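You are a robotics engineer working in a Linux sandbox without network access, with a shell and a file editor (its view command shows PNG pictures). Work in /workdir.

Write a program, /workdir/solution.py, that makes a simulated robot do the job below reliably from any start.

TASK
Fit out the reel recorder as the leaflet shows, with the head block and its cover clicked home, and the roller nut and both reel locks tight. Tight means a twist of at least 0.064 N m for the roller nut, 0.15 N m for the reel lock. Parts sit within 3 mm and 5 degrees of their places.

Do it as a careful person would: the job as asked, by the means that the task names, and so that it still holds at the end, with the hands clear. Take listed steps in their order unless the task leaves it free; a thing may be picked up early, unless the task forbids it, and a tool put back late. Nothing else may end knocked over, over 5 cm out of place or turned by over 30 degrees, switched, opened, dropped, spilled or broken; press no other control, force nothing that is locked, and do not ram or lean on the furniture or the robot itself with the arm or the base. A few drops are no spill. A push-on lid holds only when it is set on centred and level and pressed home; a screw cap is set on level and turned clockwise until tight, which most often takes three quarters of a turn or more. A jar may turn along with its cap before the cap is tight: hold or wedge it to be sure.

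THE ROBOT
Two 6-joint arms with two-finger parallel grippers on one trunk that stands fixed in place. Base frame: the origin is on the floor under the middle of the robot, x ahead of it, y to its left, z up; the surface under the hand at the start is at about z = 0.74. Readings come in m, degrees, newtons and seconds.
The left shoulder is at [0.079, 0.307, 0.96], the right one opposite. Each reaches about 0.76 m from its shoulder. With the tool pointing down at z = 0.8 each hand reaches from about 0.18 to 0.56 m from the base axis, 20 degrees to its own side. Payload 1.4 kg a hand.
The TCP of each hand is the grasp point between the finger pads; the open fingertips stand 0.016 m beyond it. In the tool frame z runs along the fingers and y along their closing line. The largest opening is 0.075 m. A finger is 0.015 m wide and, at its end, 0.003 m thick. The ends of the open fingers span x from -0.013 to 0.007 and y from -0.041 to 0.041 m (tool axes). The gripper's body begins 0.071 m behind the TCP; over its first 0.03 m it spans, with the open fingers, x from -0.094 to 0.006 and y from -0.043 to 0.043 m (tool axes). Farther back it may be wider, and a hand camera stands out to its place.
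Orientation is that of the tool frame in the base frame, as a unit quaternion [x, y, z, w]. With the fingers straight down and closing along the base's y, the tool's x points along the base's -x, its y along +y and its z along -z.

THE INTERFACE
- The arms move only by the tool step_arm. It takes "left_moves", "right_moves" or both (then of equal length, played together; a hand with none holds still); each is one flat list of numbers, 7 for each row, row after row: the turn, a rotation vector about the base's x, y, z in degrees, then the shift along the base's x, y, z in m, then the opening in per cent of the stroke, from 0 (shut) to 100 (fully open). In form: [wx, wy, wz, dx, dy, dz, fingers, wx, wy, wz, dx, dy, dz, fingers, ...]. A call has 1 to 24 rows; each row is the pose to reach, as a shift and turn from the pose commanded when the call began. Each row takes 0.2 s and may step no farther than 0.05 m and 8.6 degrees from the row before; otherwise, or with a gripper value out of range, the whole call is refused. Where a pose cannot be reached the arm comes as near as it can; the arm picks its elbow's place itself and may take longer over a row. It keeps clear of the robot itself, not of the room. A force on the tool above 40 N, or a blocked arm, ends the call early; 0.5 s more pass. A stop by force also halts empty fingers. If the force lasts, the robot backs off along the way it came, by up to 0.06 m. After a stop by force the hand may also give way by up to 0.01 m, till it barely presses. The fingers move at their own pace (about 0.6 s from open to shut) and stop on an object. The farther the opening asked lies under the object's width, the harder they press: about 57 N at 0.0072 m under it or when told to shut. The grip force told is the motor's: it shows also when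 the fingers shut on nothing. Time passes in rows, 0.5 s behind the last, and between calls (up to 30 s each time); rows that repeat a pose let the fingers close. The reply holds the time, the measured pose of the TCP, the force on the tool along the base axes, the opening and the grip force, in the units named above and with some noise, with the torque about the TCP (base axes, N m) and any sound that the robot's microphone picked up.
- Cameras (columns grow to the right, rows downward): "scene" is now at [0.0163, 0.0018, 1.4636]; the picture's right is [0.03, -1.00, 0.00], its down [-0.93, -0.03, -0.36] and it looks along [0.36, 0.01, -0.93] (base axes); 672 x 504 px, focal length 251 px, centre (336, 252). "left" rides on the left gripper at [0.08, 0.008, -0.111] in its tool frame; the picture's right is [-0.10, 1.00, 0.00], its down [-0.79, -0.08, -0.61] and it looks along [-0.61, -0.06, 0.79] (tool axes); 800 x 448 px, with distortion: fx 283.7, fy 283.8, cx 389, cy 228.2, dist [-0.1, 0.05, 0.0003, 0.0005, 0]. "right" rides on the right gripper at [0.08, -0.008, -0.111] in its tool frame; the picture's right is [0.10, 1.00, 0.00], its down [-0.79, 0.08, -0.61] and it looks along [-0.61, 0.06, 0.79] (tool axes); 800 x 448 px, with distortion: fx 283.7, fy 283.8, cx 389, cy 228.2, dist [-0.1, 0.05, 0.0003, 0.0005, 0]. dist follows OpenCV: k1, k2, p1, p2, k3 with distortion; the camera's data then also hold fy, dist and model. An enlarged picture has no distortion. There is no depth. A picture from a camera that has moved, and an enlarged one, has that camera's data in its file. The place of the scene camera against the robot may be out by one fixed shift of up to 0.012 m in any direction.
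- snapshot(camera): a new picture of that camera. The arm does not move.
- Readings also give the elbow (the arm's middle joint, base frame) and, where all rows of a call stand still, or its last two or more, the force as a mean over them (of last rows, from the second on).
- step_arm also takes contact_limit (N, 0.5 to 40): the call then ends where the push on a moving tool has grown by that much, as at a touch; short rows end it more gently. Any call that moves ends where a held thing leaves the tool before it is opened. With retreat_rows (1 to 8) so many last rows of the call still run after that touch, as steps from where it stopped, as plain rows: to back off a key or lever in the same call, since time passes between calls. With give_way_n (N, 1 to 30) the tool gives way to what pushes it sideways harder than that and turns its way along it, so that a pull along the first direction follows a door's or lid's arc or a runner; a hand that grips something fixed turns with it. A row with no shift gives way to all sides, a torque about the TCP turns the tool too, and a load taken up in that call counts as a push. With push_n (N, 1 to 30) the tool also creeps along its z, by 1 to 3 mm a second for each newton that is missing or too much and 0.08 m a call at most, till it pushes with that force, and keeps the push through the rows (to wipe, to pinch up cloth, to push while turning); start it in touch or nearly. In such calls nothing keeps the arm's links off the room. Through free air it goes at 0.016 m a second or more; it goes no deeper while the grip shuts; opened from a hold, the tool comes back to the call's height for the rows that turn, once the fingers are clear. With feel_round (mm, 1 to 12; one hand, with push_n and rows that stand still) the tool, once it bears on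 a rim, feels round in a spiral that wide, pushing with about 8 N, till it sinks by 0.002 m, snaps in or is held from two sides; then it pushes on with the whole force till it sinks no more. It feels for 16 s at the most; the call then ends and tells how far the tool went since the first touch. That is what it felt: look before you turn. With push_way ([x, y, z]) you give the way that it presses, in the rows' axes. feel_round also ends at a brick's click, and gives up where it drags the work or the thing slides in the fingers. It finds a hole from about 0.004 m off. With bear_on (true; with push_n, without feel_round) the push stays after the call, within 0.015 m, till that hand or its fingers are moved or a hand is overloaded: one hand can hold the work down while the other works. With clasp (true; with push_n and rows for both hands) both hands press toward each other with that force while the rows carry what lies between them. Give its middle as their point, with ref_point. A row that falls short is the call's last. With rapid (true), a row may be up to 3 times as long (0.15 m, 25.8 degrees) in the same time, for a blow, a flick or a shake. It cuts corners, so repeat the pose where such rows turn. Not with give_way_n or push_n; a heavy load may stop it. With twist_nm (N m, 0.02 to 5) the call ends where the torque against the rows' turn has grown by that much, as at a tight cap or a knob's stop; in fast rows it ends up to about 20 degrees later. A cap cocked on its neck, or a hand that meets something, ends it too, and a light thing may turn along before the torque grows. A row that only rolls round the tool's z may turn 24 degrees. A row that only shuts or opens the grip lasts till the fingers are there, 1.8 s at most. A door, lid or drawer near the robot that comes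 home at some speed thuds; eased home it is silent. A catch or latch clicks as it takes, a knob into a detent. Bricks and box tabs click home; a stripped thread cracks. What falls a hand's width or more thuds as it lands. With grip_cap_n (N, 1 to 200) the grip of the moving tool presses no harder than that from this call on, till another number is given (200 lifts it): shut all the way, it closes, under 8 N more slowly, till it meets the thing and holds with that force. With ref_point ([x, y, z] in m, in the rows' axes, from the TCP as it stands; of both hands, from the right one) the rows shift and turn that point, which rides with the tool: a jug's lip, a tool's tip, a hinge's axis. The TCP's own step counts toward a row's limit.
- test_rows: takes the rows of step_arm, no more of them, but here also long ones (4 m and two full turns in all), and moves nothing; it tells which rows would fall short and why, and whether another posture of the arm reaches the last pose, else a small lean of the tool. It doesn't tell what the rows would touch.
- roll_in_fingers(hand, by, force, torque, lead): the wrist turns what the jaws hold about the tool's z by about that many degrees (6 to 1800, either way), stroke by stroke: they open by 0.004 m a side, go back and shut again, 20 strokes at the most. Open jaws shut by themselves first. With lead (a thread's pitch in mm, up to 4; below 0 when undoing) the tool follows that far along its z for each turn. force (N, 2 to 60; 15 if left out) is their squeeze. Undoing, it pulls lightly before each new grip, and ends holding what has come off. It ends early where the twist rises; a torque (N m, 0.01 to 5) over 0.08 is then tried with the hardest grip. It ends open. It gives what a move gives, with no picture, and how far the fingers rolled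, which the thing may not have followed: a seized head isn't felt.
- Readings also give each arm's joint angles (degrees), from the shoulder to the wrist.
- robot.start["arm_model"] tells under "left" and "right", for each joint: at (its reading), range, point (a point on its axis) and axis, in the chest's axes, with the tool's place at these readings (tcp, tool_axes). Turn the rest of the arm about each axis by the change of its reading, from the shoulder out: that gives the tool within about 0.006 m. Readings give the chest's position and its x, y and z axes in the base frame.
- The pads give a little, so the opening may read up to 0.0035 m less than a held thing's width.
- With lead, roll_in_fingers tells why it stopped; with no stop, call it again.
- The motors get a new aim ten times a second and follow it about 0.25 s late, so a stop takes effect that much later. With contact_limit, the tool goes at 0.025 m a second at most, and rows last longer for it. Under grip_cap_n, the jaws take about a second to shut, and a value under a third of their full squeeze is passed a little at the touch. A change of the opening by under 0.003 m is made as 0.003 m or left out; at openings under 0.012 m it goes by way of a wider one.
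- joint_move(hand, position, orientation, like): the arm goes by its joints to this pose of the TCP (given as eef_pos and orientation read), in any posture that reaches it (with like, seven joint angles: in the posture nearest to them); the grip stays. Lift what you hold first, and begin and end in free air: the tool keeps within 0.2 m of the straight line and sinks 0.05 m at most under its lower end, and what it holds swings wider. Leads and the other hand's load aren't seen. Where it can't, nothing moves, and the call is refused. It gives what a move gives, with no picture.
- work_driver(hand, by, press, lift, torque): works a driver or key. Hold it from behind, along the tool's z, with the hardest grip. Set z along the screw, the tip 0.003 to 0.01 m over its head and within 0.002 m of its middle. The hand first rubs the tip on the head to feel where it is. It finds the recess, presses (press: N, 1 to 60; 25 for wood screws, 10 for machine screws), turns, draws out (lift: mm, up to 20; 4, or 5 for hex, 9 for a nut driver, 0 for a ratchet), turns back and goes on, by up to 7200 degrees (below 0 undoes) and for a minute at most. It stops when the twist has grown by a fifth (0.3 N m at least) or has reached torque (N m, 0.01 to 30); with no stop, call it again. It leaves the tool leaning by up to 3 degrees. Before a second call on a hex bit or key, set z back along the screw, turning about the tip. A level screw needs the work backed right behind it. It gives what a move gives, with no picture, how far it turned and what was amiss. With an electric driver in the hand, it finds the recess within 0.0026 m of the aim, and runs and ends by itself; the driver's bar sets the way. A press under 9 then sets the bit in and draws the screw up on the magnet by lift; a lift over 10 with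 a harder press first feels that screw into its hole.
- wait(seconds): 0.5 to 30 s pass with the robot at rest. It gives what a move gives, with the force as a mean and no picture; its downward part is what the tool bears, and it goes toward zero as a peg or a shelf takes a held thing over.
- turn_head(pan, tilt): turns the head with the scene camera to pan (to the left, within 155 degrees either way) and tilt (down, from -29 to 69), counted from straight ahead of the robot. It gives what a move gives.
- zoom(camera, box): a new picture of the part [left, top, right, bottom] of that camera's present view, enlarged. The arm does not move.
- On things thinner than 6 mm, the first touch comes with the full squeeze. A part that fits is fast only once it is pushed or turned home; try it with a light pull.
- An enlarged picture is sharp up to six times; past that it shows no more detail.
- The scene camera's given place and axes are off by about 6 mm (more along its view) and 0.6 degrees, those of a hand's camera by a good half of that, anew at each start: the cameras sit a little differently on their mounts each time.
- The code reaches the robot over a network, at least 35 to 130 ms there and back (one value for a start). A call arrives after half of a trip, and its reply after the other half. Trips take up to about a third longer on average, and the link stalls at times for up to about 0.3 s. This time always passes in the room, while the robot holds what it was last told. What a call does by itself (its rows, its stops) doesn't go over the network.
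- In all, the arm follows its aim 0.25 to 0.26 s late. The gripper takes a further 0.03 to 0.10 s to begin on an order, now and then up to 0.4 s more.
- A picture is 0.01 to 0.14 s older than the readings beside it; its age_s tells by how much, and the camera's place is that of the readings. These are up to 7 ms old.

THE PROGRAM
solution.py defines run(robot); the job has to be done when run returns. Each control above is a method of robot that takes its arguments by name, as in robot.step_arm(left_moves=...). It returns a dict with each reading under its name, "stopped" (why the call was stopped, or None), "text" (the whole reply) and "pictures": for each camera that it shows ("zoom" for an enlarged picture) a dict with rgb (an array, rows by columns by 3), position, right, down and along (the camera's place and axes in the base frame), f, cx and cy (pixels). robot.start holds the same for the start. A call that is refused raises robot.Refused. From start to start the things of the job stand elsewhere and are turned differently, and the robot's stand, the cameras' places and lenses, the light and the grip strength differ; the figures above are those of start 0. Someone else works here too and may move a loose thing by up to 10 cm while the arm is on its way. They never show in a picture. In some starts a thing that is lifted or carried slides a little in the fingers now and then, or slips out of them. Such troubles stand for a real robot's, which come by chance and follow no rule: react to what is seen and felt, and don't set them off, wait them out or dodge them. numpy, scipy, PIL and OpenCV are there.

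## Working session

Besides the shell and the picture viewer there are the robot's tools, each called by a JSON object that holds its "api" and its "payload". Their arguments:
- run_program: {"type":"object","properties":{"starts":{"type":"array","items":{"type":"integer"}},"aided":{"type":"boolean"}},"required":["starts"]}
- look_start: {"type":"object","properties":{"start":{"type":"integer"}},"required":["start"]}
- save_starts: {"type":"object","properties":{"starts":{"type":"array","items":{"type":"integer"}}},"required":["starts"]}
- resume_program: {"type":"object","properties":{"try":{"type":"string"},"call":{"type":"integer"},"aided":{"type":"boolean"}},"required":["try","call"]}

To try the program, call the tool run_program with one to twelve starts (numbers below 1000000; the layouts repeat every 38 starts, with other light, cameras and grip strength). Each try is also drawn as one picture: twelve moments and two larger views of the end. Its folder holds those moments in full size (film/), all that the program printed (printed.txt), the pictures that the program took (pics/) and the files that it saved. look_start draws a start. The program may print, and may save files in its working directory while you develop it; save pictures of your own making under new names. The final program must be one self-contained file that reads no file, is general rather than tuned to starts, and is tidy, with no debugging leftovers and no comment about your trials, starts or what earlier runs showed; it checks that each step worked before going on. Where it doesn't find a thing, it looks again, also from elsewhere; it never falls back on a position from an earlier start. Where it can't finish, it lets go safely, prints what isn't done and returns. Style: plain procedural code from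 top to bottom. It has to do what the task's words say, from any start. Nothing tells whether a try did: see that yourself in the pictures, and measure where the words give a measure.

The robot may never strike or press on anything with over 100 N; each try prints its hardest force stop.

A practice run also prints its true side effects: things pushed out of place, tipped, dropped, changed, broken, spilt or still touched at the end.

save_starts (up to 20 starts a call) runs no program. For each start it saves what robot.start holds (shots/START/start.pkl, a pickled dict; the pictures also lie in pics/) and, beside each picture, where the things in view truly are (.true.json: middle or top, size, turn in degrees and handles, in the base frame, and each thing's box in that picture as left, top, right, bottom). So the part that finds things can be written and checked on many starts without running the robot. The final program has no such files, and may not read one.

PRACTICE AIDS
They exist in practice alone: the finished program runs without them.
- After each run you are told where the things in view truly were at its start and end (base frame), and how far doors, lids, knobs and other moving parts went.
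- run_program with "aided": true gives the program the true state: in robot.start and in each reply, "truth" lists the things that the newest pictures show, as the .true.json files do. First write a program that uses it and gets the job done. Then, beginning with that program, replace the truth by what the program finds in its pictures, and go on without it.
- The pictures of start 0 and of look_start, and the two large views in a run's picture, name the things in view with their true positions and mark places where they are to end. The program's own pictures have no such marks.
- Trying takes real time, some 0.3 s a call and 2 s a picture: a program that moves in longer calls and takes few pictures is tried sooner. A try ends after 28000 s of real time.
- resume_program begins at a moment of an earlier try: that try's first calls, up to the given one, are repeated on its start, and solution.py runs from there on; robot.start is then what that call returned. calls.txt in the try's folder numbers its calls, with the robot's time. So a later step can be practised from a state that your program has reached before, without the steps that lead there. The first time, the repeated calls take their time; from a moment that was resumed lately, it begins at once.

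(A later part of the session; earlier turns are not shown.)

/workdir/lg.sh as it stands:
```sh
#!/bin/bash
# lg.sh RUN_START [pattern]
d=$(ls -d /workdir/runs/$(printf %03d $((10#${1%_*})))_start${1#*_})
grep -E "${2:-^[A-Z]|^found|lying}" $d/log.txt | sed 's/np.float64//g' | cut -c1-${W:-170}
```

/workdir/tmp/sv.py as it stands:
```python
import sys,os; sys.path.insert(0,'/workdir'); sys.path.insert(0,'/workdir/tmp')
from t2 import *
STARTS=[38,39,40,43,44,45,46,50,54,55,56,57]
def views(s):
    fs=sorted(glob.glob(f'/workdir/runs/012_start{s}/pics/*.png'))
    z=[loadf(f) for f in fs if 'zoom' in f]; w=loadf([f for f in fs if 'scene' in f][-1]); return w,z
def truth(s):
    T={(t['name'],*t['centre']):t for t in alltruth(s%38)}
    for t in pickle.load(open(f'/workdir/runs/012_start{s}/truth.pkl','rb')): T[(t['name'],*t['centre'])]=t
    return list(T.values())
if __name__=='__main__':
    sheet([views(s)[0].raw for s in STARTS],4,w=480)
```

```bash
cd /workdir && f() { sed 's/np.float64//g; s/ op \([0-9.]*\) .*stopped/ op \1 stopped/; s/; the commanded.*//; s/lag \[[^]]*\]//' | grep -v "settle\|  deck\|  pic" | cut -c1-170; }; grep -B8 -A36 "^\[264 " runs/020_start38/log.txt | f; echo; grep -B8 -A60 "^\[112 " runs/020_start54/log.txt | f
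```

```text
[259 t355 r send6] p [ 450.11 -337.64  767.06]  F [-0.3, -1.4, 0.5] op 40.3 {'grip_cap_n': 30} 
[259 t355 r gripped0] p [ 450.11 -337.64  767.06]  F [-0.3, -1.4, 0.5] op 40.3  
[260 t357 r send5] p [ 448.64 -337.58  791.21]  F [-1.3, -0.2, -3.5] op 40.3  
  held 0.88 403 [ 1.01 -0.32  0.33 -1.17 -0.93 -0.19]
travel right 0.17 0 0.01 [37.36 45.81 48.26 86.1  -0.48 47.44]
[264 t361 r send18] p [ 448.79 -330.71  900.02]  F [-0.6, -0.2, 0.3] op 0.6 stopped in row 5 (right hand): the held thing left the tool
[265 t362 r bearings0] p [ 448.89 -330.91  899.93]  F [0.1, 0.4, 0.5] op 0.6  
[266 t363 r send5] p [ 449.39 -331.25  939.01]  F [-1.7, 0.3, -3.4] op 0.6  
travel right 0 0 0.0 [37.36 45.81 48.26 86.1  -0.48 47.44]
[267 t367 r send14] p [377.72  -7.69 889.61]  F [-8.4, -6.6, -1.5] op 0.6  
[270 t369 r send3] p [377.75  -8.08 889.71]  F [-0.8, 0.7, -0.6] op 59.1  
[271 t371 r send6] p [376.46  -9.04 919.5 ]  F [-8.7, -6.4, -3.8] op 59.1  
travel right 0 0 0.005 [-75.54  -1.96  91.02  91.28   1.     2.36]
[273 t375 r send13] p [ 378.43 -392.19  977.17]  F [6.5, -3.3, 3.1] op 59.1  
[274 t378 r send12] p [ 118.23 -514.09  989.78]  F [3.8, -4.4, 3.3] op 59.1  
found pinch roller 1.0 [450.66 256.09  -0.  ]
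found reel lock 1.0 [311.88 298.    -0.  ]
found reel lock 0.99 [ 537.69 -171.84    0.  ]
found head cover 0.99 [ 463.13 -360.97  117.18]
found red reel 0.96 [ 394.81 -186.43   48.43]
found blue reel 0.95 [626.9  418.71  18.32]
found roller nut 0.94 [ 479.34 -446.6     0.  ]
PLAN head cover right 0 1.7 False call 287
travel right 0 0 0.005 [-13.68  43.31  69.03  68.     1.    52.03]
[288 t395 r send17] p [ 462.22 -356.32  818.5 ]  F [-10.0, 1.7, 0.2] op 59.1  
  lying head cover [(0.92)] 301 match 0.65 [-4.36 -2.06 -2.48 -0.78  0.73  0.17] z 0.7375

[107 t154 r send6] p [ 555.15 -164.47  762.75]  F [8.8, 1.3, 0.6] op 21.8 {'grip_cap_n': 30} 
[107 t154 r gripped0] p [ 555.15 -164.47  762.75]  F [8.8, 1.3, 0.6] op 21.8  
[108 t156 r send5] p [ 553.54 -164.57  785.51]  F [-2.3, -0.7, -3.4] op 21.8  
  held 0.91 278 [-0.1  -0.56 -0.16 -1.02 -0.27 -0.  ]
travel right 0.17 0 0.01 [31.57 15.57 96.63 68.39 -2.62 75.15]
[112 t159 r send16] p [ 542.58 -159.61  893.75]  F [-10.4, -2.1, -2.1] op 0.0 stopped in row 6 (right hand): the held thing left the tool
[113 t159 r bearings0] p [ 544.29 -162.28  887.21]  F [2.7, 0.1, -0.1] op 0.0  
[114 t161 r send5] p [ 538.34 -163.21  922.85]  F [4.3, 1.3, -1.6] op 0.0  
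travel right 0 0 0.003 [31.57 15.57 96.63 68.39 -2.62 75.15]
[115 t164 r send12] p [ 295.87 -100.59  879.29]  F [6.3, 3.0, 0.5] op 0.0  
[118 t166 r send3] p [ 295.96 -101.01  879.01]  F [2.2, 0.2, 0.4] op 40.0  
[119 t168 r send6] p [ 294.53 -101.87  913.  ]  F [0.5, -1.2, -3.3] op 40.0  
travel right 0 0 0.005 [-75.22  -0.9   89.24  91.71  -1.72   2.28]
[121 t173 r send20] p [ 113.6  -512.62  990.06]  F [1.2, -1.2, -2.9] op 40.0  
found reel lock 0.98 [270.12 237.61   0.  ]
found pinch roller 0.98 [553.86 483.53  -0.  ]
found guide roller 0.96 [ 599.48 -159.59    0.  ]
found head block 0.96 [541.88 360.71  40.95]
found reel lock 0.95 [ 207.91 -183.65    0.  ]
found blue reel 0.94 [397.42 279.4    8.77]
found red reel 0.92 [ 421.03 -243.97  100.21]
found head cover 0.91 [ 349.37 -476.39   70.33]
found roller nut 0.89 [ 451.04 -384.02    0.  ]
PLAN guide roller right 24 4.7 False call 134
travel right 0 0 0.005 [ 12.61  63.16  34.41  61.82 -14.24 -27.6 ]
[135 t190 r send13] p [ 470.33 -453.7   905.28]  F [-9.1, 3.5, -2.2] op 40.0  
[136 t193 r send13] p [ 594.62 -160.17  808.75]  F [-9.1, -2.1, 0.1] op 40.0  
  lying guide roller [(0.06)] 139 match 0.01 [ 21.57 -24.89  -0.23   0.02   0.     0.  ] z 0.7398
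travel right 0 0 0.005 [-75.22  -0.9   89.24  91.71  -1.72   2.28]
[140 t198 r send13] p [ 426.07 -494.38  926.87]  F [7.2, -5.5, 2.0] op 40.0  
[141 t201 r send13] p [ 118.09 -513.53  990.75]  F [2.9, -5.9, 2.1] op 40.0  
found pinch roller 0.99 [553.84 483.5   -0.  ]
found reel lock 0.98 [270.1  237.63   0.  ]
found reel lock 0.96 [ 207.92 -183.67    0.  ]
found blue reel 0.94 [397.41 279.4    8.76]
found head cover 0.94 [ 349.37 -476.41   70.32]
found red reel 0.92 [ 421.02 -243.99  100.14]
```

```bash
cd /workdir && W=150 ./lg.sh 20_47 'PLAN|lying|found roller nut|STEP|CALIB' | awk '/STEP pinch/{p=1} p||/CALIB|found roller/'; cat tmp/t4.py; cat tmp/t3.py
```

```text
CALIB left [-0.46 -0.61  0.62 -1.15 -0.79  1.52] [ 0.04 -0.13  1.84] 1.0 [403.12  51.55 810.     0.     0.   -86.44]
CALIB right [-1.8  -0.01  0.75  1.42 -0.94  1.59] [0.1  0.28 2.01] 1.0 [401.08  48.33 810.     0.     0.   -86.34]
found roller nut 0.84 [217.07 -55.76  -0.  ]
found roller nut 0.84 [217.07 -55.76  -0.  ]
STEP pinch roller True call 435 t 626.0 cpu 95
PLAN roller nut left -12 20.8 False call 435
  lying roller nut [(0.9)] 181 match 0.96 [-1.24  1.57  8.55 -0.22  0.11 -0.  ] z 0.7486
  lying roller nut [(0.96)] 351 match 0.86 [-1.28  0.31  0.17 -0.12  0.27 -0.  ] z 0.7487
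found roller nut 0.83 [217.08 -55.75  -0.  ]
PLAN roller nut left -12 25.8 False call 466
  lying roller nut [(0.92)] 179 match 0.93 [ 0.63  0.81  8.12 -0.17 -0.24 -0.  ] z 0.7481
  lying roller nut [(0.95)] 350 match 0.87 [-0.83 -0.09  0.41 -0.1   0.26 -0.  ] z 0.7485
found roller nut 0.84 [217.07 -55.75  -0.  ]
PLAN roller nut left -12 30.9 False call 498
  lying roller nut [(0.9)] 179 match 0.93 [ 0.74  0.66  7.91 -0.12 -0.13 -0.  ] z 0.7479
  lying roller nut [(0.95)] 351 match 0.85 [-0.51  0.06  0.11 -0.33 -0.04  0.  ] z 0.748
found roller nut 0.83 [217.07 -55.75  -0.  ]
PLAN roller nut left -12 35.8 False call 530
  lying roller nut [(0.91)] 181 match 0.93 [ 0.66  0.85  8.75 -0.34 -0.04  0.  ] z 0.7488
  lying roller nut [(0.93)] 352 match 0.86 [-1.65 -0.08  0.28  0.17  0.39 -0.  ] z 0.749
found roller nut 0.84 [217.07 -55.75  -0.  ]
PLAN roller nut right -12 40.6 False call 563
  lying roller nut [(0.92)] 186 match 0.7 [ 1.16  1.57  2.87 -0.26 -0.12  0.  ] z 0.7429
  lying roller nut [(0.92)] 351 match 0.89 [-0.9   0.62  0.76  0.15  0.14 -0.  ] z 0.7436
found roller nut 0.83 [217.07 -55.75  -0.  ]
PLAN roller nut left None 42.7 True call 595
  lying roller nut [(0.93)] 191 match 0.96 [ 0.03 -2.18  4.33  0.47 -0.06 -0.  ] z 0.7443
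  lying roller nut [(0.79)] 329 match 0.83 [-0.32  0.14  2.1   0.06  0.97  0.  ] z 0.7464
  lying roller nut [(0.0)] 142 match 0.18 [-0. -0.  0. -0.  0. -0.] z 0.74
found roller nut 0.83 [217.07 -55.74  -0.  ]
PLAN roller nut left None 42.7 True call 629
  lying roller nut [(0.92)] 192 match 0.93 [-0.67 -2.25  5.26  0.65 -0.2  -0.  ] z 0.7453
  lying roller nut [(0.86)] 326 match 0.97 [ 0.37  0.11  1.07 -0.02  1.    0.  ] z 0.7463
  lying roller nut [(0.0)] 143 match 0.19 [ 0. -0. -0.  0. -0. -0.] z 0.74
found roller nut 0.84 [217.07 -55.74  -0.  ]
PLAN roller nut left None 42.7 True call 662
  lying roller nut [(0.93)] 191 match 0.97 [-1.02 -2.78  4.37  0.48 -0.19 -0.  ] z 0.7444
  lying roller nut [(0.94)] 327 match 0.92 [-0.85 -0.19  1.52  0.38  0.2   0.  ] z 0.7459
  lying roller nut [(0.0)] 140 match 0.18 [-0. -0.  0.  0.  0. -0.] z 0.74
found roller nut 0.84 [217.07 -55.75  -0.  ]
PLAN roller nut left None 42.7 True call 696
  lying roller nut [(0.93)] 191 match 0.96 [-0.91 -2.66  3.9   0.45 -0.08 -0.  ] z 0.7439
  lying roller nut [(0.82)] 327 match 0.81 [0.23 0.38 2.3  0.01 1.21 0.  ] z 0.7462
  lying roller nut [(0.0)] 141 match 0.25 [ 0.  0.  0.  0. -0.  0.] z 0.74
found roller nut 0.83 [217.07 -55.75  -0.  ]
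PLAN roller nut left None 42.7 True call 729
  lying roller nut [(0.94)] 190 match 0.97 [-0.71 -2.42  4.44  0.73 -0.13 -0.  ] z 0.7444
  lying roller nut [(0.85)] 325 match 0.98 [0.12 0.05 1.62 0.02 1.04 0.  ] z 0.7461
  lying roller nut [(0.0)] 143 match 0.18 [-0.  0. -0.  0. -0. -0.] z 0.74
STEP roller nut False call 747 t 1156.2 cpu 261
from t3 import *
def upto(i,name,k=0):
    job=job_of(i)
    for p in job.parts:
        if p.name==name:
            if k==0: return job,p
            k-=1
        p.pose=job.recorder@p.seat; p.seated=True
def explain(i,name,k=0,skews=(0,-5,5,-10,10),n=8):
    job,p=upto(i,name,k); things=obstacles(job,p)
    holds=holds_of(p.kind,np.array(skews)*DEG); L=look_alikes(p.pose,p.kind.period) if p.kind.period else p.pose@axis_turns(2,np.arange(0,360,5)*DEG)
    C=hold_costs(job,p,holds,L,0.03)
    for f in np.argsort(C.ravel())[:n]:
        s,h,y=np.unravel_index(f,C.shape); arm=job.arms[s]; H=holds[h]; T=(L[y]@H.tool)[None]; q=angles_for(arm,T)
        B=carried(T,BODY_POINTS); S=carried(T,SIGHT_POINTS)+[0,0,0.025]; Fi=carried(T,finger_points(H.opening))
        print(arm.hand,'pitch %.0f skew %.0f yaw %.0f cost %.1f'%(H.pitch/DEG,H.skew/DEG,heading(L[y])/DEG,C[s,h,y]),(q[0]/DEG).round(),'own %.0f'%(own_room(arm,q)[0]*1000),'tab %.0f'%((B[...,2].min()-0.74)*1000),
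          [(k,*(int(clearance(X,[t]).min()*1000) for X in (B,S,Fi))) for k,t in enumerate(things) if min(clearance(X,[t]).min() for X in (B,S,Fi))<0.015])
if __name__=='__main__':
    explain(9,'roller nut',n=14); print(); explain(3,'reel lock',1); print(); explain(12,'roller nut')
from sv import *
import core
core.note=lambda *a:None
def leaflet_of(i):
    f=f'/workdir/tmp/leaf{i}.npy'
    if os.path.exists(f): return np.load(f)
    if i+38 in STARTS: w=views(i+38)[0]
    else: w=prepare(pickle.load(open(f'/workdir/shots/{i}/start.pkl','rb'))['pictures']['scene'])
    rec=[t for t in alltruth(i) if t['name']=='reel recorder'][0]; R=upright(*rec['centre'][:2],0.81,rec['yaw']*DEG)
    fit=refine([w],DECK,inv(w.pose)@R,[.02]*3+[.01,.01,.05],(),(10,8,6,4,2.5,1.5,1))
    if fit.share>0.6: w.pose=shift(*(R-w.pose@fit.pose)[:3,3])@w.pose
    L=find_leaflet(SimpleNamespace(table=0.74,recorder=R),w)
    if L is not None: np.save(f,L)
    return L
def job_of(i):
    s=pickle.load(open(f'/workdir/shots/{i}/start.pkl','rb')); job=aided_job(None,s,truth(i+38) if i+38 in STARTS else alltruth(i)); L=leaflet_of(i)
    if L is not None: job.leaflet=L
    else: print('no leaflet',i)
    return job
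if __name__=='__main__':
  for i in map(int,sys.argv[1:] or range(20)):
    job=job_of(i); o=[]; t=time.time()
    for p in job.parts:
        if p.pose is None: continue
        txt=p.name.split()[-1 if p.name[0] in 'hr' and p.name!='red reel' else 0][:3]
        for k in range(3):
            pl=plan_move(job,p); txt+=f" {pl.arm.hand[0]}{pl.hold.pitch/DEG:.0f}s{pl.hold.skew/DEG:.0f}:{pl.cost:.0f}" if pl.hold else f" DRAG {pl.arm.hand[0]}{(pl.style/[DEG,DEG,DEG,MM]).round()}{(pl.stop-p.pose)[:2,3]*1000//1}:{pl.cost:.0f}"
            if pl.cost>30:
                a=min(job.arms,key=lambda a:norm(p.pose[:2,3]-a.base[:2])); d=p.pose[:2,3]-a.base[:2]; txt+=f"(r{norm(d):.3f} a{wrap(heading(p.pose)-math.atan2(d[1],d[0]),math.pi)/DEG:.0f})"
            if pl.stop is None: break
            p.pose=pl.stop; txt+='>'
        p.pose=job.recorder@p.seat; p.seated=True; o.append(txt)
    print(i,tw(job.leaflet)[[0,1]].round(),'|'.join(o),round(time.time()-t,1))
```

```bash
cd /workdir; wc -l src/*; cat src/a_geometry* src/b_shapes*
```

```text
   83 src/a_geometry.py
  145 src/b_shapes.py
  179 src/c_vision.py
  103 src/d_arm.py
  142 src/e_motion.py
  107 src/f_looking.py
  308 src/g_planning.py
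  193 src/h_survey.py
  352 src/i_handling.py
  101 src/j_job.py
 1713 total
import itertools
import math
from types import SimpleNamespace

import cv2
import numpy as np
from scipy.ndimage import map_coordinates
from scipy.optimize import least_squares
from scipy.spatial import ConvexHull
from scipy.spatial.transform import Rotation

MM = 0.001
DEG = math.pi / 180
HANDS = ("left", "right")
JOINT_AXES = (2, 1, 1, 1, 0, 2)
JOINT_SCATTER = np.array([0.13, 0.2, 0.25, 0.17, 0.13, 0.13]) * DEG
JOINT_STIFFNESS = np.array([80, 80, 80, 20, 10, 10])
STROKE = 0.075
LEAST_BEND = 10 * DEG
RELAY_COST = 7.0
DRAG_COST = 8.0
HOVER = 0.004
TABLE_HEIGHT = 0.74
HEAD_POSES = ((7, 58), (-8, 62), (22, 55), (7, 48), (7, 68))
inv = np.linalg.inv
norm = np.linalg.norm


# ---------------------------------------------------------------- poses (4 x 4)

def frame(rotation=None, place=None):
    pose = np.eye(4)
    if rotation is not None:
        pose[:3, :3] = rotation
    if place is not None:
        pose[:3, 3] = place
    return pose


def shift(x, y, z):
    return frame(place=[x, y, z])


def turn(axis, angle):
    return frame(Rotation.from_euler(axis, angle).as_matrix())


def apply(pose, points):
    return np.asarray(points) @ pose[:3, :3].T + pose[:3, 3]


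def from_twist(twist):
    return frame(Rotation.from_rotvec(twist[3:]).as_matrix(), twist[:3])


def to_twist(pose):
    return np.r_[pose[:3, 3], Rotation.from_matrix(pose[:3, :3]).as_rotvec()]


def gap(start, end):
    """The shift and the turn, in base axes, that lead from one pose to another."""
    spin = Rotation.from_matrix(end[:3, :3] @ start[:3, :3].T).as_rotvec()
    return np.r_[end[:3, 3] - start[:3, 3], spin]


def moved(pose, step):
    return frame(Rotation.from_rotvec(step[3:]).as_matrix() @ pose[:3, :3], pose[:3, 3] + step[:3])


def heading(pose):
    return math.atan2(pose[1, 0], pose[0, 0])


def lean(pose):
    return math.acos(min(1.0, pose[2, 2]))


def wrap(angle, period=2 * math.pi):
    return (angle + period / 2) % period - period / 2


def upright(x, y, z, yaw=0.0):
    return shift(x, y, z) @ turn("z", yaw)


# ---------------------------------------------------------------- shapes (given in mm)
# A shape is a list of convex solids and flat loops.  "dark" is +1 where an outline is darker
# inside than outside, -1 where it is lighter, 0 where any change of colour will do, and None
# for a solid that only hides other things.

def circle(x, y, radius, z, count=36, first=0.0, last=360.0):
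    angles = np.linspace(first, last, count, endpoint=last - first < 360) * DEG
    return np.c_[x + radius * np.cos(angles), y + radius * np.sin(angles), np.full(count, z)]


def rectangle(x, y, half_x, half_y, z):
    return np.array([[x + a * half_x, y + b * half_y, z] for a, b in ((-1, -1), (1, -1), (1, 1), (-1, 1))], float)


def solid(corners, dark=0):
    points = np.vstack(corners) * MM
    planes = np.unique(ConvexHull(points).equations.round(7), axis=0)
    return SimpleNamespace(points=points, planes=planes, dark=dark, closed=True)


def loop(points, dark=0, closed=True):
    """An edge on a face that looks up; its inside lies to the left of its run."""
    return SimpleNamespace(points=np.array(points, float) * MM, planes=None, dark=dark, closed=closed)


def drum(x, y, profile, dark=0, count=36):
    return solid([circle(x, y, radius, z, count) for radius, z in profile], dark)


def slab(x, y, half_x, half_y, bottom, top, dark=0, bevel=0.0):
    corners = [rectangle(x, y, half_x, half_y, bottom), rectangle(x, y, half_x, half_y, top - bevel)]
    return solid(corners + [rectangle(x, y, half_x - bevel, half_y - bevel, top)], dark)


def placed(shape, pose, hidden=False):
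    """The shape in another frame; if hidden, only what it covers up."""
    result = []
    for piece in shape:
        if piece.planes is None and hidden:
            continue
        planes = None if piece.planes is None else piece.planes @ inv(pose)
        result.append(SimpleNamespace(points=apply(pose, piece.points), planes=planes,
                                      dark=None if hidden else piece.dark, closed=piece.closed))
    return result


def post(x, y, radius, bottom, top):
    return drum(x, y, [(radius + 0.3, bottom), (radius + 0.3, top)], None, 10)


DECK_HEIGHT = 0.070
POSTS = ((-77, 43, 6, 31), (77, 43, 6, 31), (-77, 43, 26, 6), (77, 43, 26, 6), (-117, -62, 5, 24), (117, -62, 5, 24),
         (61, -74, 5, 27), (61, -54, 4, 17), (-48, -66, 5, 18), (-8, -66, 5, 18))
DECK = [
    loop([(141, -104, 0), (141, 104, 0)], -1, False), loop([(-141, 104, 0), (-141, -104, 0)], -1, False),
    loop([(135, 110, 0), (-135, 110, 0)], -1, False), loop([(-135, -110, 0), (135, -110, 0)], -1, False),
    slab(-28, -66, 36, 17, 0, 6, 1, 1), post(-48, -66, 3, 6, 18), post(-8, -66, 2, 6, 18),
    post(61, -74, 3, 4, 27), post(61, -54, 3.5, 0, 17),
    *(drum(x, 43, [(25.9, 0), (25.9, 5), (24.9, 6)], 1) for x in (-77, 77)),
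    *(post(x, 43, 4, 6, 31) for x in (-77, 77)),
    *(drum(x, y, [(7.9, 0), (7.9, 3), (6.9, 4)], 1, 24) for x, y in ((-117, -62), (117, -62), (61, -74))),
    *(post(x, -62, 3, 4, 24) for x in (-117, 117)),
]


LEAFLET = [loop([(-212, 0, 2), (212, 0, 2), (212, 139, 274), (-212, 139, 274)], -1)]
LEAFLET_LEAN = 27 * DEG


def reel_shape():
    shape = [loop(circle(0, 0, 64.2, 12, 72)), loop(circle(0, 0, 4.25, 12, 20)), drum(0, 0, [(22.7, 0), (22.7, 12)], None, 20)]
    for middle in (0, 180):
        window = np.vstack([circle(0, 0, 58.1, 12, 20, middle - 53, middle + 53), circle(0, 0, 22.7, 12, 12, middle - 48, middle + 48)[::-1]])
        blade = np.vstack([circle(0, 0, 63.7, 12, 6, middle + 53, middle + 127), circle(0, 0, 22, 12, 2, middle + 48, middle + 132)])
        shape += [loop(window), solid([blade, blade - [0, 0, 12]], None)]
    return shape


def kind(shape, size, period, grips, low, colour, ring):
    """Size: half length, half width and height.  Period: the turn after which the part looks the same.
    Grips: (heading of the closing line, width).  Low: the finger tips' height over the part's foot.
    The colour shows on a ring of this radius on the top.
    """
    return SimpleNamespace(shape=shape, half=np.array(size[:2]) * MM, height=size[2] * MM, round=size[0] == size[1], period=period * DEG,
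                           grips=[(angle * DEG, width * MM) for angle, width in grips], low=low * MM, colour=colour, ring=ring)


# Colours are given against the table's, as logarithms: lightness, red over green, blue over green.
WOOD, BLACK = (0, 0, 0), (-1.65, -0.17, 0.3)
KINDS = {
    "guide roller": kind(
        [drum(0, 0, [(11.33, 0.3), (11.33, 3.2)]), drum(0, 0, [(9.2, 2), (9.2, 12)], None, 16), drum(0, 0, [(11.3, 12.5), (11.3, 15.4)], None),
         loop(circle(0, 0, 10.75, 16), 1), loop(circle(0, 0, 10.75, 3.85), 1), loop(circle(0, 0, 3.35, 16, 20))],
        (11, 11, 16), 0, [(0, 22)], 2.5, (-0.6, 0.1, -0.9), 7.5),
    "pinch roller": kind(
        [drum(0, 0, [(14.42, 0.5), (14.42, 11.3), (13.7, 12)], 1), loop(circle(0, 0, 6.6, 12, 24), -1), loop(circle(0, 0, 3.35, 12, 20))],
        (14, 14, 12), 0, [(0, 28)], 2.5, BLACK, 10.5),
    "roller nut": kind(
        [drum(0, 0, [(10.6, 3.8), (10.6, 13)]), loop(circle(0, 0, 9.85, 14)), loop(circle(0, 0, 3.35, 14, 20))],
        (10, 10, 14), 0, [(0, 20)], 3.5, (0.1, -0.17, 0.29), 7),
    "reel lock": kind(
        [drum(0, 0, [(15.25, 4.1), (15.25, 16.8), (14.3, 18)]), loop(circle(0, 0, 14.85, 17.4), -1), loop(circle(0, 0, 4.35, 18, 20), 1)],
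        (15, 15, 18), 0, [(0, 29)], 4.5, (0.36, -0.21, 0.35), 9.5),
    "head block": kind(
        [slab(0, 1.6, 30, 10.4, 0, 19), loop(rectangle(0, 1.6, 30, 10.4, 19)), slab(0, -11, 23, 3, 3, 16, None),
         loop(circle(-20, 0, 3.33, 19, 20), 1), loop(circle(20, 0, 2.35, 19, 16), 1)],
        (30, 14, 19), 360, [(90, 26), (0, 60)], 4.5, (-0.6, -0.77, -0.15), 7.5),
    "head cover": kind(
        [slab(0, 0, 39.4, 20.4, 0.3, 32, 1, 0.6), loop(rectangle(0, 0, 34, 6.25, 32), -1)],
        (39.5, 20.5, 32), 180, [(90, 41)], 12, (-1.3, -0.14, 0.27), 16),
    "red reel": kind(reel_shape(), (64, 64, 12), 180, [(0, 47)], 2.5, (-0.55, 0.87, 0.19), 15),
    "blue reel": kind(reel_shape(), (64, 64, 12), 180, [(0, 45)], 2.5, (-0.5, -0.7, 0.87), 15),
}
PLAIN_REEL = [loop(circle(0, 0, 64.2, 12, 72)), drum(0, 0, [(64, 0), (64, 12)], None)]

# A finger's cross-sections from its tip: z, front x, back x, thickness.
FINGER = ((16, 6, -4.6, 1.9), (14.5, 7, -7.5, 2.4), (-9.8, 7, -25, 6.6), (-30, 7, -38.4, 14.6), (-70, 7, -90, 30))


def finger_piece(side, opening, levels, spare, dark):
    corners = [(x, side * (opening / MM / 2 + y), z + spare) for z, front, back, thick in levels
               for x in (front + spare, back - spare) for y in (-spare, thick + spare)]
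    return solid([corners], dark)


def finger_shape(opening):
    return [finger_piece(side, opening, *piece) for side in (-1, 1) for piece in ((FINGER[:3], 0, 1), (FINGER[2:], 1, None))]


def hand_shape(opening):
    """What fingers and gripper body hide, in the tool frame."""
    fingers = [finger_piece(side, opening, levels, 0.8, None) for side in (-1, 1) for levels in (FINGER[:3], FINGER[2:])]
    return fingers + [slab(-44, 0, 56, 52, -130, -66, None)]


# The leaflet's steps: kind, seat on the deck (mm), top of the pin that it goes over (mm), thread pitch (mm), twist (N m).
STEPS = (("guide roller", (-117, -62, 4), 24, 0, 0), ("guide roller", (117, -62, 4), 24, 0, 0),
         ("head block", (-28, -66, 6), 18, 0, 0), ("head cover", (-28, -66, 0), 6, 0, 0),
         ("pinch roller", (61, -74, 4), 27, 0, 0), ("roller nut", (61, -74, 16), 27, 1.0, 0.064),
         ("red reel", (-77, 43, 6), 31, 0, 0), ("blue reel", (77, 43, 6), 31, 0, 0),
         ("reel lock", (-77, 43, 18), 31, 1.25, 0.15), ("reel lock", (77, 43, 18), 31, 1.25, 0.15))
THREAD_TURNS = 6
BLOCK_TOP = 0.025
```

```bash
cd /workdir; cat src/c_vision* src/d_arm*
```

```text
# ---------------------------------------------------------------- pictures

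def prepare(picture):
    """A picture with its camera's pose and its colours on a scale that light does not change."""
    axes = np.array([picture["right"], picture["down"], picture["along"]], float).T
    rgb = np.asarray(picture["rgb"], np.float32)
    return SimpleNamespace(
        pose=frame(Rotation.from_matrix(axes).as_matrix(), picture["position"]),
        focal=np.array([picture["f"], picture.get("fy", picture["f"])]),
        centre=np.array([picture["cx"], picture["cy"]]) - 0.5, dist=picture.get("dist"),
        size=np.array(rgb.shape[1::-1]), rgb=cv2.GaussianBlur(rgb, (0, 0), 0.8))


def pixels(view, points):
    """Where points, given in the camera's frame, show in the picture."""
    flat = points[..., :2] / np.maximum(points[..., 2:], 0.005)
    if view.dist is not None:
        k1, k2, p1, p2 = view.dist[:4]
        x, y = flat[..., 0], flat[..., 1]
        r2 = x * x + y * y
        scale = 1 + k1 * r2 + k2 * r2 * r2
        flat = np.stack([x * scale + 2 * p1 * x * y + p2 * (r2 + 2 * x * x),
                         y * scale + p1 * (r2 + 2 * y * y) + 2 * p2 * x * y], -1)
    return flat * view.focal + view.centre


def colours_at(image, spots):
    spots = np.asarray(spots, np.float32)
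    return cv2.remap(image, spots[..., 0], spots[..., 1], cv2.INTER_LINEAR, borderMode=cv2.BORDER_REPLICATE)


def covered(points, eye, shape):
    """Which points lie behind a solid of the shape, seen from the eye."""
    hidden = np.zeros(len(points), bool)
    rays = points - eye
    reach = 1 - 0.6 * MM / norm(rays, axis=1)
    for piece in shape:
        if piece.planes is None:
            continue
        rate = rays @ piece.planes[:, :3].T
        height = piece.planes[:, :3] @ eye + piece.planes[:, 3] + 0.1 * MM
        crossing = -height / np.where(np.abs(rate) < 1e-12, 1e-12, rate)
        enters = np.where(rate < 0, crossing, 0).max(1)
        leaves = np.where(rate >= 0, crossing, 9).min(1)
        hidden |= enters < np.minimum(leaves, reach)
    return hidden


def outline(view, shape, pose, blockers=(), spacing=4.0):
    """Points on the visible edges of a shape, with their pixels and outward normals.

    The pose leads from the shape's frame to the camera's; blockers are in the camera's frame.
    """
    eye = inv(pose)[:3, 3]
    starts, ends, dark = [], [], []
    for piece in shape:
        seen = apply(pose, piece.points)
        if piece.dark is None or seen[:, 2].max() < 0.03:
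            continue
        ring = piece.points
        if piece.planes is not None:
            if seen[:, 2].min() < 0.01:
                continue
            flat = (seen[:, :2] / seen[:, 2:] * 1000).astype(np.float32)
            ring = ring[cv2.convexHull(flat, clockwise=True, returnPoints=False).ravel()]
        count = len(ring) - (not piece.closed)
        starts.append(ring[:count])
        ends.append(np.roll(ring, -1, 0)[:count])
        dark.append(np.full(count, piece.dark))
    if not starts:
        return SimpleNamespace(points=np.zeros((0, 3)), spots=np.zeros((0, 2)), normals=np.zeros((0, 2)), dark=np.zeros(0))
    starts, ends, dark = np.vstack(starts), np.vstack(ends), np.concatenate(dark)
    depth = np.maximum(norm((starts + ends) / 2 - eye, axis=1), 0.08)
    total = np.r_[0, np.cumsum(norm(ends - starts, axis=1) * view.focal[0] / depth)]
    marks = np.arange(spacing / 2, total[-1], spacing)
    index = np.searchsorted(total, marks) - 1
    runs = (ends - starts)[index]
    points = starts[index] + runs * ((marks - total[index]) / np.diff(total)[index])[:, None]
    seen = apply(pose, points)
    spots = pixels(view, seen)
    along = pixels(view, apply(pose, points + runs * 0.001)) - spots
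    normals = np.c_[-along[:, 1], along[:, 0]] / (norm(along, axis=1)[:, None] + 1e-12)
    keep = (seen[:, 2] > 0.03) & (spots > 3).all(1) & (spots < view.size - 4).all(1)
    keep[keep] = ~covered(points[keep], eye, shape) & ~covered(seen[keep], np.zeros(3), blockers)
    return SimpleNamespace(points=points[keep], spots=spots[keep], normals=normals[keep], dark=dark[index][keep])


def edge_strength(inner, outer, dark):
    """How much two colours differ, in the sense that is expected."""
    change = (outer - inner) / ((outer + inner) / 2 + 25)
    level = (outer.min(-1) - inner.min(-1)) / ((outer.min(-1) + inner.min(-1)) / 2 + 25)
    tint = change - change.mean(-1, keepdims=True)
    either = np.sqrt((change ** 2).mean(-1) + 3 * (tint ** 2).mean(-1))
    return np.where(dark == 0, either, level * dark)


def find_edges(view, edge, reach):
    """For each outline point: the offset along its normal to the best edge, and its strength."""
    steps = np.arange(-math.ceil(reach) - 2, math.ceil(reach) + 2.1, 0.5)
    lines = edge.spots[:, None] + edge.normals[:, None] * steps[None, :, None]
    sideways = edge.normals[:, None, ::-1] * [1, -1]
    profile = sum(colours_at(view.rgb, lines + k * sideways) for k in (-1, 0, 1)) / 3
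    inner, outer, steps = profile[:, :-4], profile[:, 4:], steps[2:-2]
    strength = edge_strength(inner, outer, edge.dark[:, None])
    slope = np.where(edge.dark[:, None] == 0, norm(outer - inner, axis=2), (outer.min(2) - inner.min(2)) * edge.dark[:, None])
    peak = (slope[:, 1:-1] >= slope[:, :-2]) & (slope[:, 1:-1] > slope[:, 2:])
    merit = np.tanh(strength[:, 1:-1] / 0.25) * np.exp(-0.7 * (steps[1:-1] / reach) ** 2) * peak
    best = merit.argmax(1) + 1
    rows = np.arange(len(best))
    before, here, after = (slope[rows, best + k] for k in (-1, 0, 1))
    fine = np.clip(0.5 * (before - after) / np.minimum(before - 2 * here + after, -1e-6), -1, 1)
    return steps[best] + 0.5 * fine, np.where(merit.max(1) > 0, strength[rows, best], 0)


def refine(views, shape, pose, spread, blockers=(), reaches=(6, 4, 2.5, 1.5, 1.0), prior=None):
    """Fits a shape's pose in the camera's frame to the edges in views taken from one place.

    Spread is how far (shift, turn; in the shape's axes) it may lie from the prior; reaches are
    the search lengths in thousandths of a radian times four, about one plain pixel each.
    """
    prior = pose if prior is None else prior
    nudges = [from_twist(1e-5 * unit) for unit in np.eye(6)]
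    share = count = 0
    information = np.diag(1 / np.square(spread))
    for reach in reaches:
        found = []
        for view in views:
            edge = outline(view, shape, pose, blockers)
            if len(edge.points):
                span = max(1.5, reach * view.focal[0] / 284)
                offsets, strength = find_edges(view, edge, span)
                goals = edge.spots + edge.normals * offsets[:, None]
                found.append((view, edge, goals, np.tanh(strength / 0.15) * (strength > 0.04), span))
        if not found:
            return SimpleNamespace(pose=pose, share=0.0, count=0, doubt=np.array(spread))
        for _ in range(4):
            information = np.diag(1 / np.square(spread))
            pull = -information @ to_twist(inv(prior) @ pose)
            good = count = 0
            for view, edge, goals, trust, span in found:
                misses = [((goals - pixels(view, apply(pose @ nudge, edge.points))) * edge.normals).sum(1)
                          for nudge in [np.eye(4)] + nudges]
                slopes = (misses[0][:, None] - np.array(misses[1:]).T) / 1e-5
                width = max(0.6, span / 3)
                weights = trust / (1 + (misses[0] / width) ** 2) ** 2 / (2 * width) ** 2
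                information = information + slopes.T @ (slopes * weights[:, None])
                pull = pull + slopes.T @ (weights * misses[0])
                good += ((np.abs(misses[0]) < 0.8 + view.focal[0] / 1200) & (trust > 0)).sum()
                count += len(trust)
            pose = pose @ from_twist(np.linalg.solve(information, pull))
        share = good / count
    return SimpleNamespace(pose=pose, share=share, count=count, doubt=np.sqrt(np.diag(inv(information))))


def scan(view, shape, pose, reach, step, yaws=(0.0,), blockers=(), keep=3):
    """Slides and turns a shape in its own plane; gives the poses whose outline fits best."""
    ticks = np.arange(-reach, reach + step / 2, step)
    grid = np.stack([*np.meshgrid(ticks, ticks), np.zeros((len(ticks),) * 2)], -1).reshape(-1, 3)
    half = max(1.0, 0.7 * step * view.focal[0] / norm(pose[:3, 3]))
    smooth = cv2.GaussianBlur(view.rgb, (0, 0), 0.6 * half)
    results = []
    for yaw in yaws:
        turned = pose @ turn("z", yaw)
        edge = outline(view, shape, turned, blockers, 2.0)
        if len(edge.points) < 8:
            continue
        pick = np.linspace(0, len(edge.points) - 1, min(120, len(edge.points))).astype(int)
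        spots = pixels(view, apply(turned, edge.points[pick])[None] + (grid @ pose[:3, :3].T)[:, None])
        reach_out = edge.normals[pick] * half
        strength = edge_strength(colours_at(smooth, spots - reach_out), colours_at(smooth, spots + reach_out), edge.dark[pick])
        inside = (spots > 0).all(2) & (spots < view.size).all(2)
        score = (np.tanh(strength / 0.3) * inside).mean(1).reshape(len(ticks), -1).astype(np.float32)
        peaks = np.flatnonzero(score >= cv2.dilate(score, np.ones((5, 5), np.uint8)))
        for index in peaks[np.argsort(-score.ravel()[peaks])[:keep]]:
            results.append((score.ravel()[index], pose @ shift(*grid[index]) @ turn("z", yaw)))
    results.sort(key=lambda result: -result[0])
    return [result[1] for result in results[:keep]]


# ---------------------------------------------------------------- the arms' geometry
# Six angles describe an arm: swing, shoulder, elbow, wrist pitch, wrist side tilt and roll.

def axis_turns(axis, angles):
    first, second = (axis + 1) % 3, (axis + 2) % 3
    poses = np.zeros(np.shape(angles) + (4, 4))
    poses[..., axis, axis] = poses[..., 3, 3] = 1
    poses[..., first, first] = poses[..., second, second] = np.cos(angles)
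    poses[..., second, first], poses[..., first, second] = np.sin(angles), -np.sin(angles)
    return poses


def joint_frames(arm, angles):
    """The frames of the six joints and of the tool, for one set of angles or many."""
    out, upper, fore, wrist = arm.lengths
    links = (arm.base, (out, 0, 0), (0, 0, upper), (0, 0, fore), (0, 0, wrist), (0, 0, 0))
    pose, frames = np.eye(4), []
    for index, (link, axis) in enumerate(zip(links, JOINT_AXES)):
        pose = pose @ shift(*link) @ axis_turns(axis, np.asarray(angles)[..., index])
        frames.append(pose)
    return frames + [pose @ shift(*arm.tip)]


def forward(arm, angles):
    return joint_frames(arm, angles)[-1]


def inverse(arm, poses, least_bend=0.0):
    """The angles for one tool pose or many; the elbow bends the least where a pose is too far."""
    out, upper, fore, wrist = arm.lengths
    centre = poses[..., :3, 3] - poses[..., :3, :3] @ arm.tip - arm.base
    swing = np.arctan2(centre[..., 1], centre[..., 0])
    local = axis_turns(2, -swing) @ poses
    pitch = np.arctan2(local[..., 0, 2], local[..., 2, 2]) % (2 * math.pi)
    far = np.hypot(centre[..., 0], centre[..., 1]) - out - wrist * np.sin(pitch)
    high = centre[..., 2] - wrist * np.cos(pitch)
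    elbow = np.arccos(np.clip((far ** 2 + high ** 2 - upper ** 2 - fore ** 2) / (2 * upper * fore), -1, math.cos(least_bend)))
    shoulder = np.arctan2(far, high) - np.arctan2(fore * np.sin(elbow), upper + fore * np.cos(elbow))
    side = -np.arcsin(np.clip(local[..., 1, 2], -1, 1))
    roll = np.arctan2(local[..., 1, 0], local[..., 1, 1])
    return np.stack([swing, shoulder, elbow, pitch - shoulder - elbow, side, roll], -1)


def read_pose(reply, hand):
    return frame(Rotation.from_quat(reply[f"{hand}_orientation"]).as_matrix(), reply[f"{hand}_eef_pos"])


def make_arm(start, hand):
    model = start["arm_model"][hand]
    points, axes, ranges, readings = (np.delete(model[key], 2, 0) for key in ("point", "axis", "range", "at"))
    wrist = points[4] + axes[4] * ((points[5] - points[4]) @ axes[4])
    arm = SimpleNamespace(
        hand=hand, base=np.array(start["chest position"]) + [*points[0, :2], points[1, 2]],
        lengths=[norm((points[1] - points[0])[:2]), norm(points[2] - points[1]), norm(points[3] - points[2]), norm(wrist - points[3])],
        tip=np.array(model["tool_axes"]) @ (model["tcp"] - wrist))
    arm.angles = inverse(arm, read_pose(start, hand))
    own_axes = [pose[:3, axis] for pose, axis in zip(joint_frames(arm, arm.angles), JOINT_AXES)]
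    arm.scale = np.sign((own_axes * axes).sum(1)) * DEG
    arm.zero = arm.angles - arm.scale * readings
    arm.limits = np.sort(arm.zero + arm.scale * ranges.T, axis=0)
    arm.stuck, arm.adrift = np.zeros(6), False
    arm.aim, arm.fingers, arm.opening, arm.held = arm.angles.copy(), 100.0, start[f"{hand}_opening"], None
    arm.offsets, arm.sag = np.zeros(6), np.zeros(3)
    arm.given_mount = inv(read_pose(start, hand)) @ prepare(start["pictures"][hand]).pose
    arm.mount, arm.mount_share = arm.given_mount, 0.0
    return arm


def tool_pose(arm, angles=None):
    """Where the tool truly is, by the present calibration."""
    return shift(*arm.sag) @ forward(arm, (arm.angles if angles is None else angles) + arm.offsets)


def angles_for(arm, poses):
    return inverse(arm, shift(*-arm.sag) @ poses) - arm.offsets


def within_reach(arm, poses, least_bend):
    """Angles for poses that may be too far, and are then fallen short of."""
    angles = inverse(arm, shift(*-arm.sag) @ poses, least_bend + max(0.0, arm.offsets[2])) - arm.offsets
    return np.clip(angles, arm.limits[0] + 2 * DEG, arm.limits[1] - 2 * DEG)


def jacobian(arm, angles, point):
    """How a point that rides with the tool shifts, and how the tool turns, with each joint."""
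    frames = joint_frames(arm, angles + arm.offsets)
    axes = np.array([pose[:3, axis] for pose, axis in zip(frames, JOINT_AXES)])
    levers = point - arm.sag - np.array([pose[:3, 3] for pose in frames[:6]])
    return np.vstack([np.cross(axes, levers).T, axes.T])


def update_angles(arm, angles, pose, doubt):
    """Takes on angles, known so well, after matching them to a pose as the motors read it."""
    sharpness = 1 / np.array([0.05 * MM] * 3 + [0.08 * DEG] * 3)
    slopes = jacobian(arm, angles, tool_pose(arm, angles)[:3, 3]) * sharpness[:, None]
    miss = gap(forward(arm, angles), pose) * sharpness
    arm.angles = angles + np.linalg.solve(slopes.T @ slopes + np.eye(6) / doubt ** 2, slopes.T @ miss)


def held_pose(arm):
    return tool_pose(arm) @ arm.holding
```

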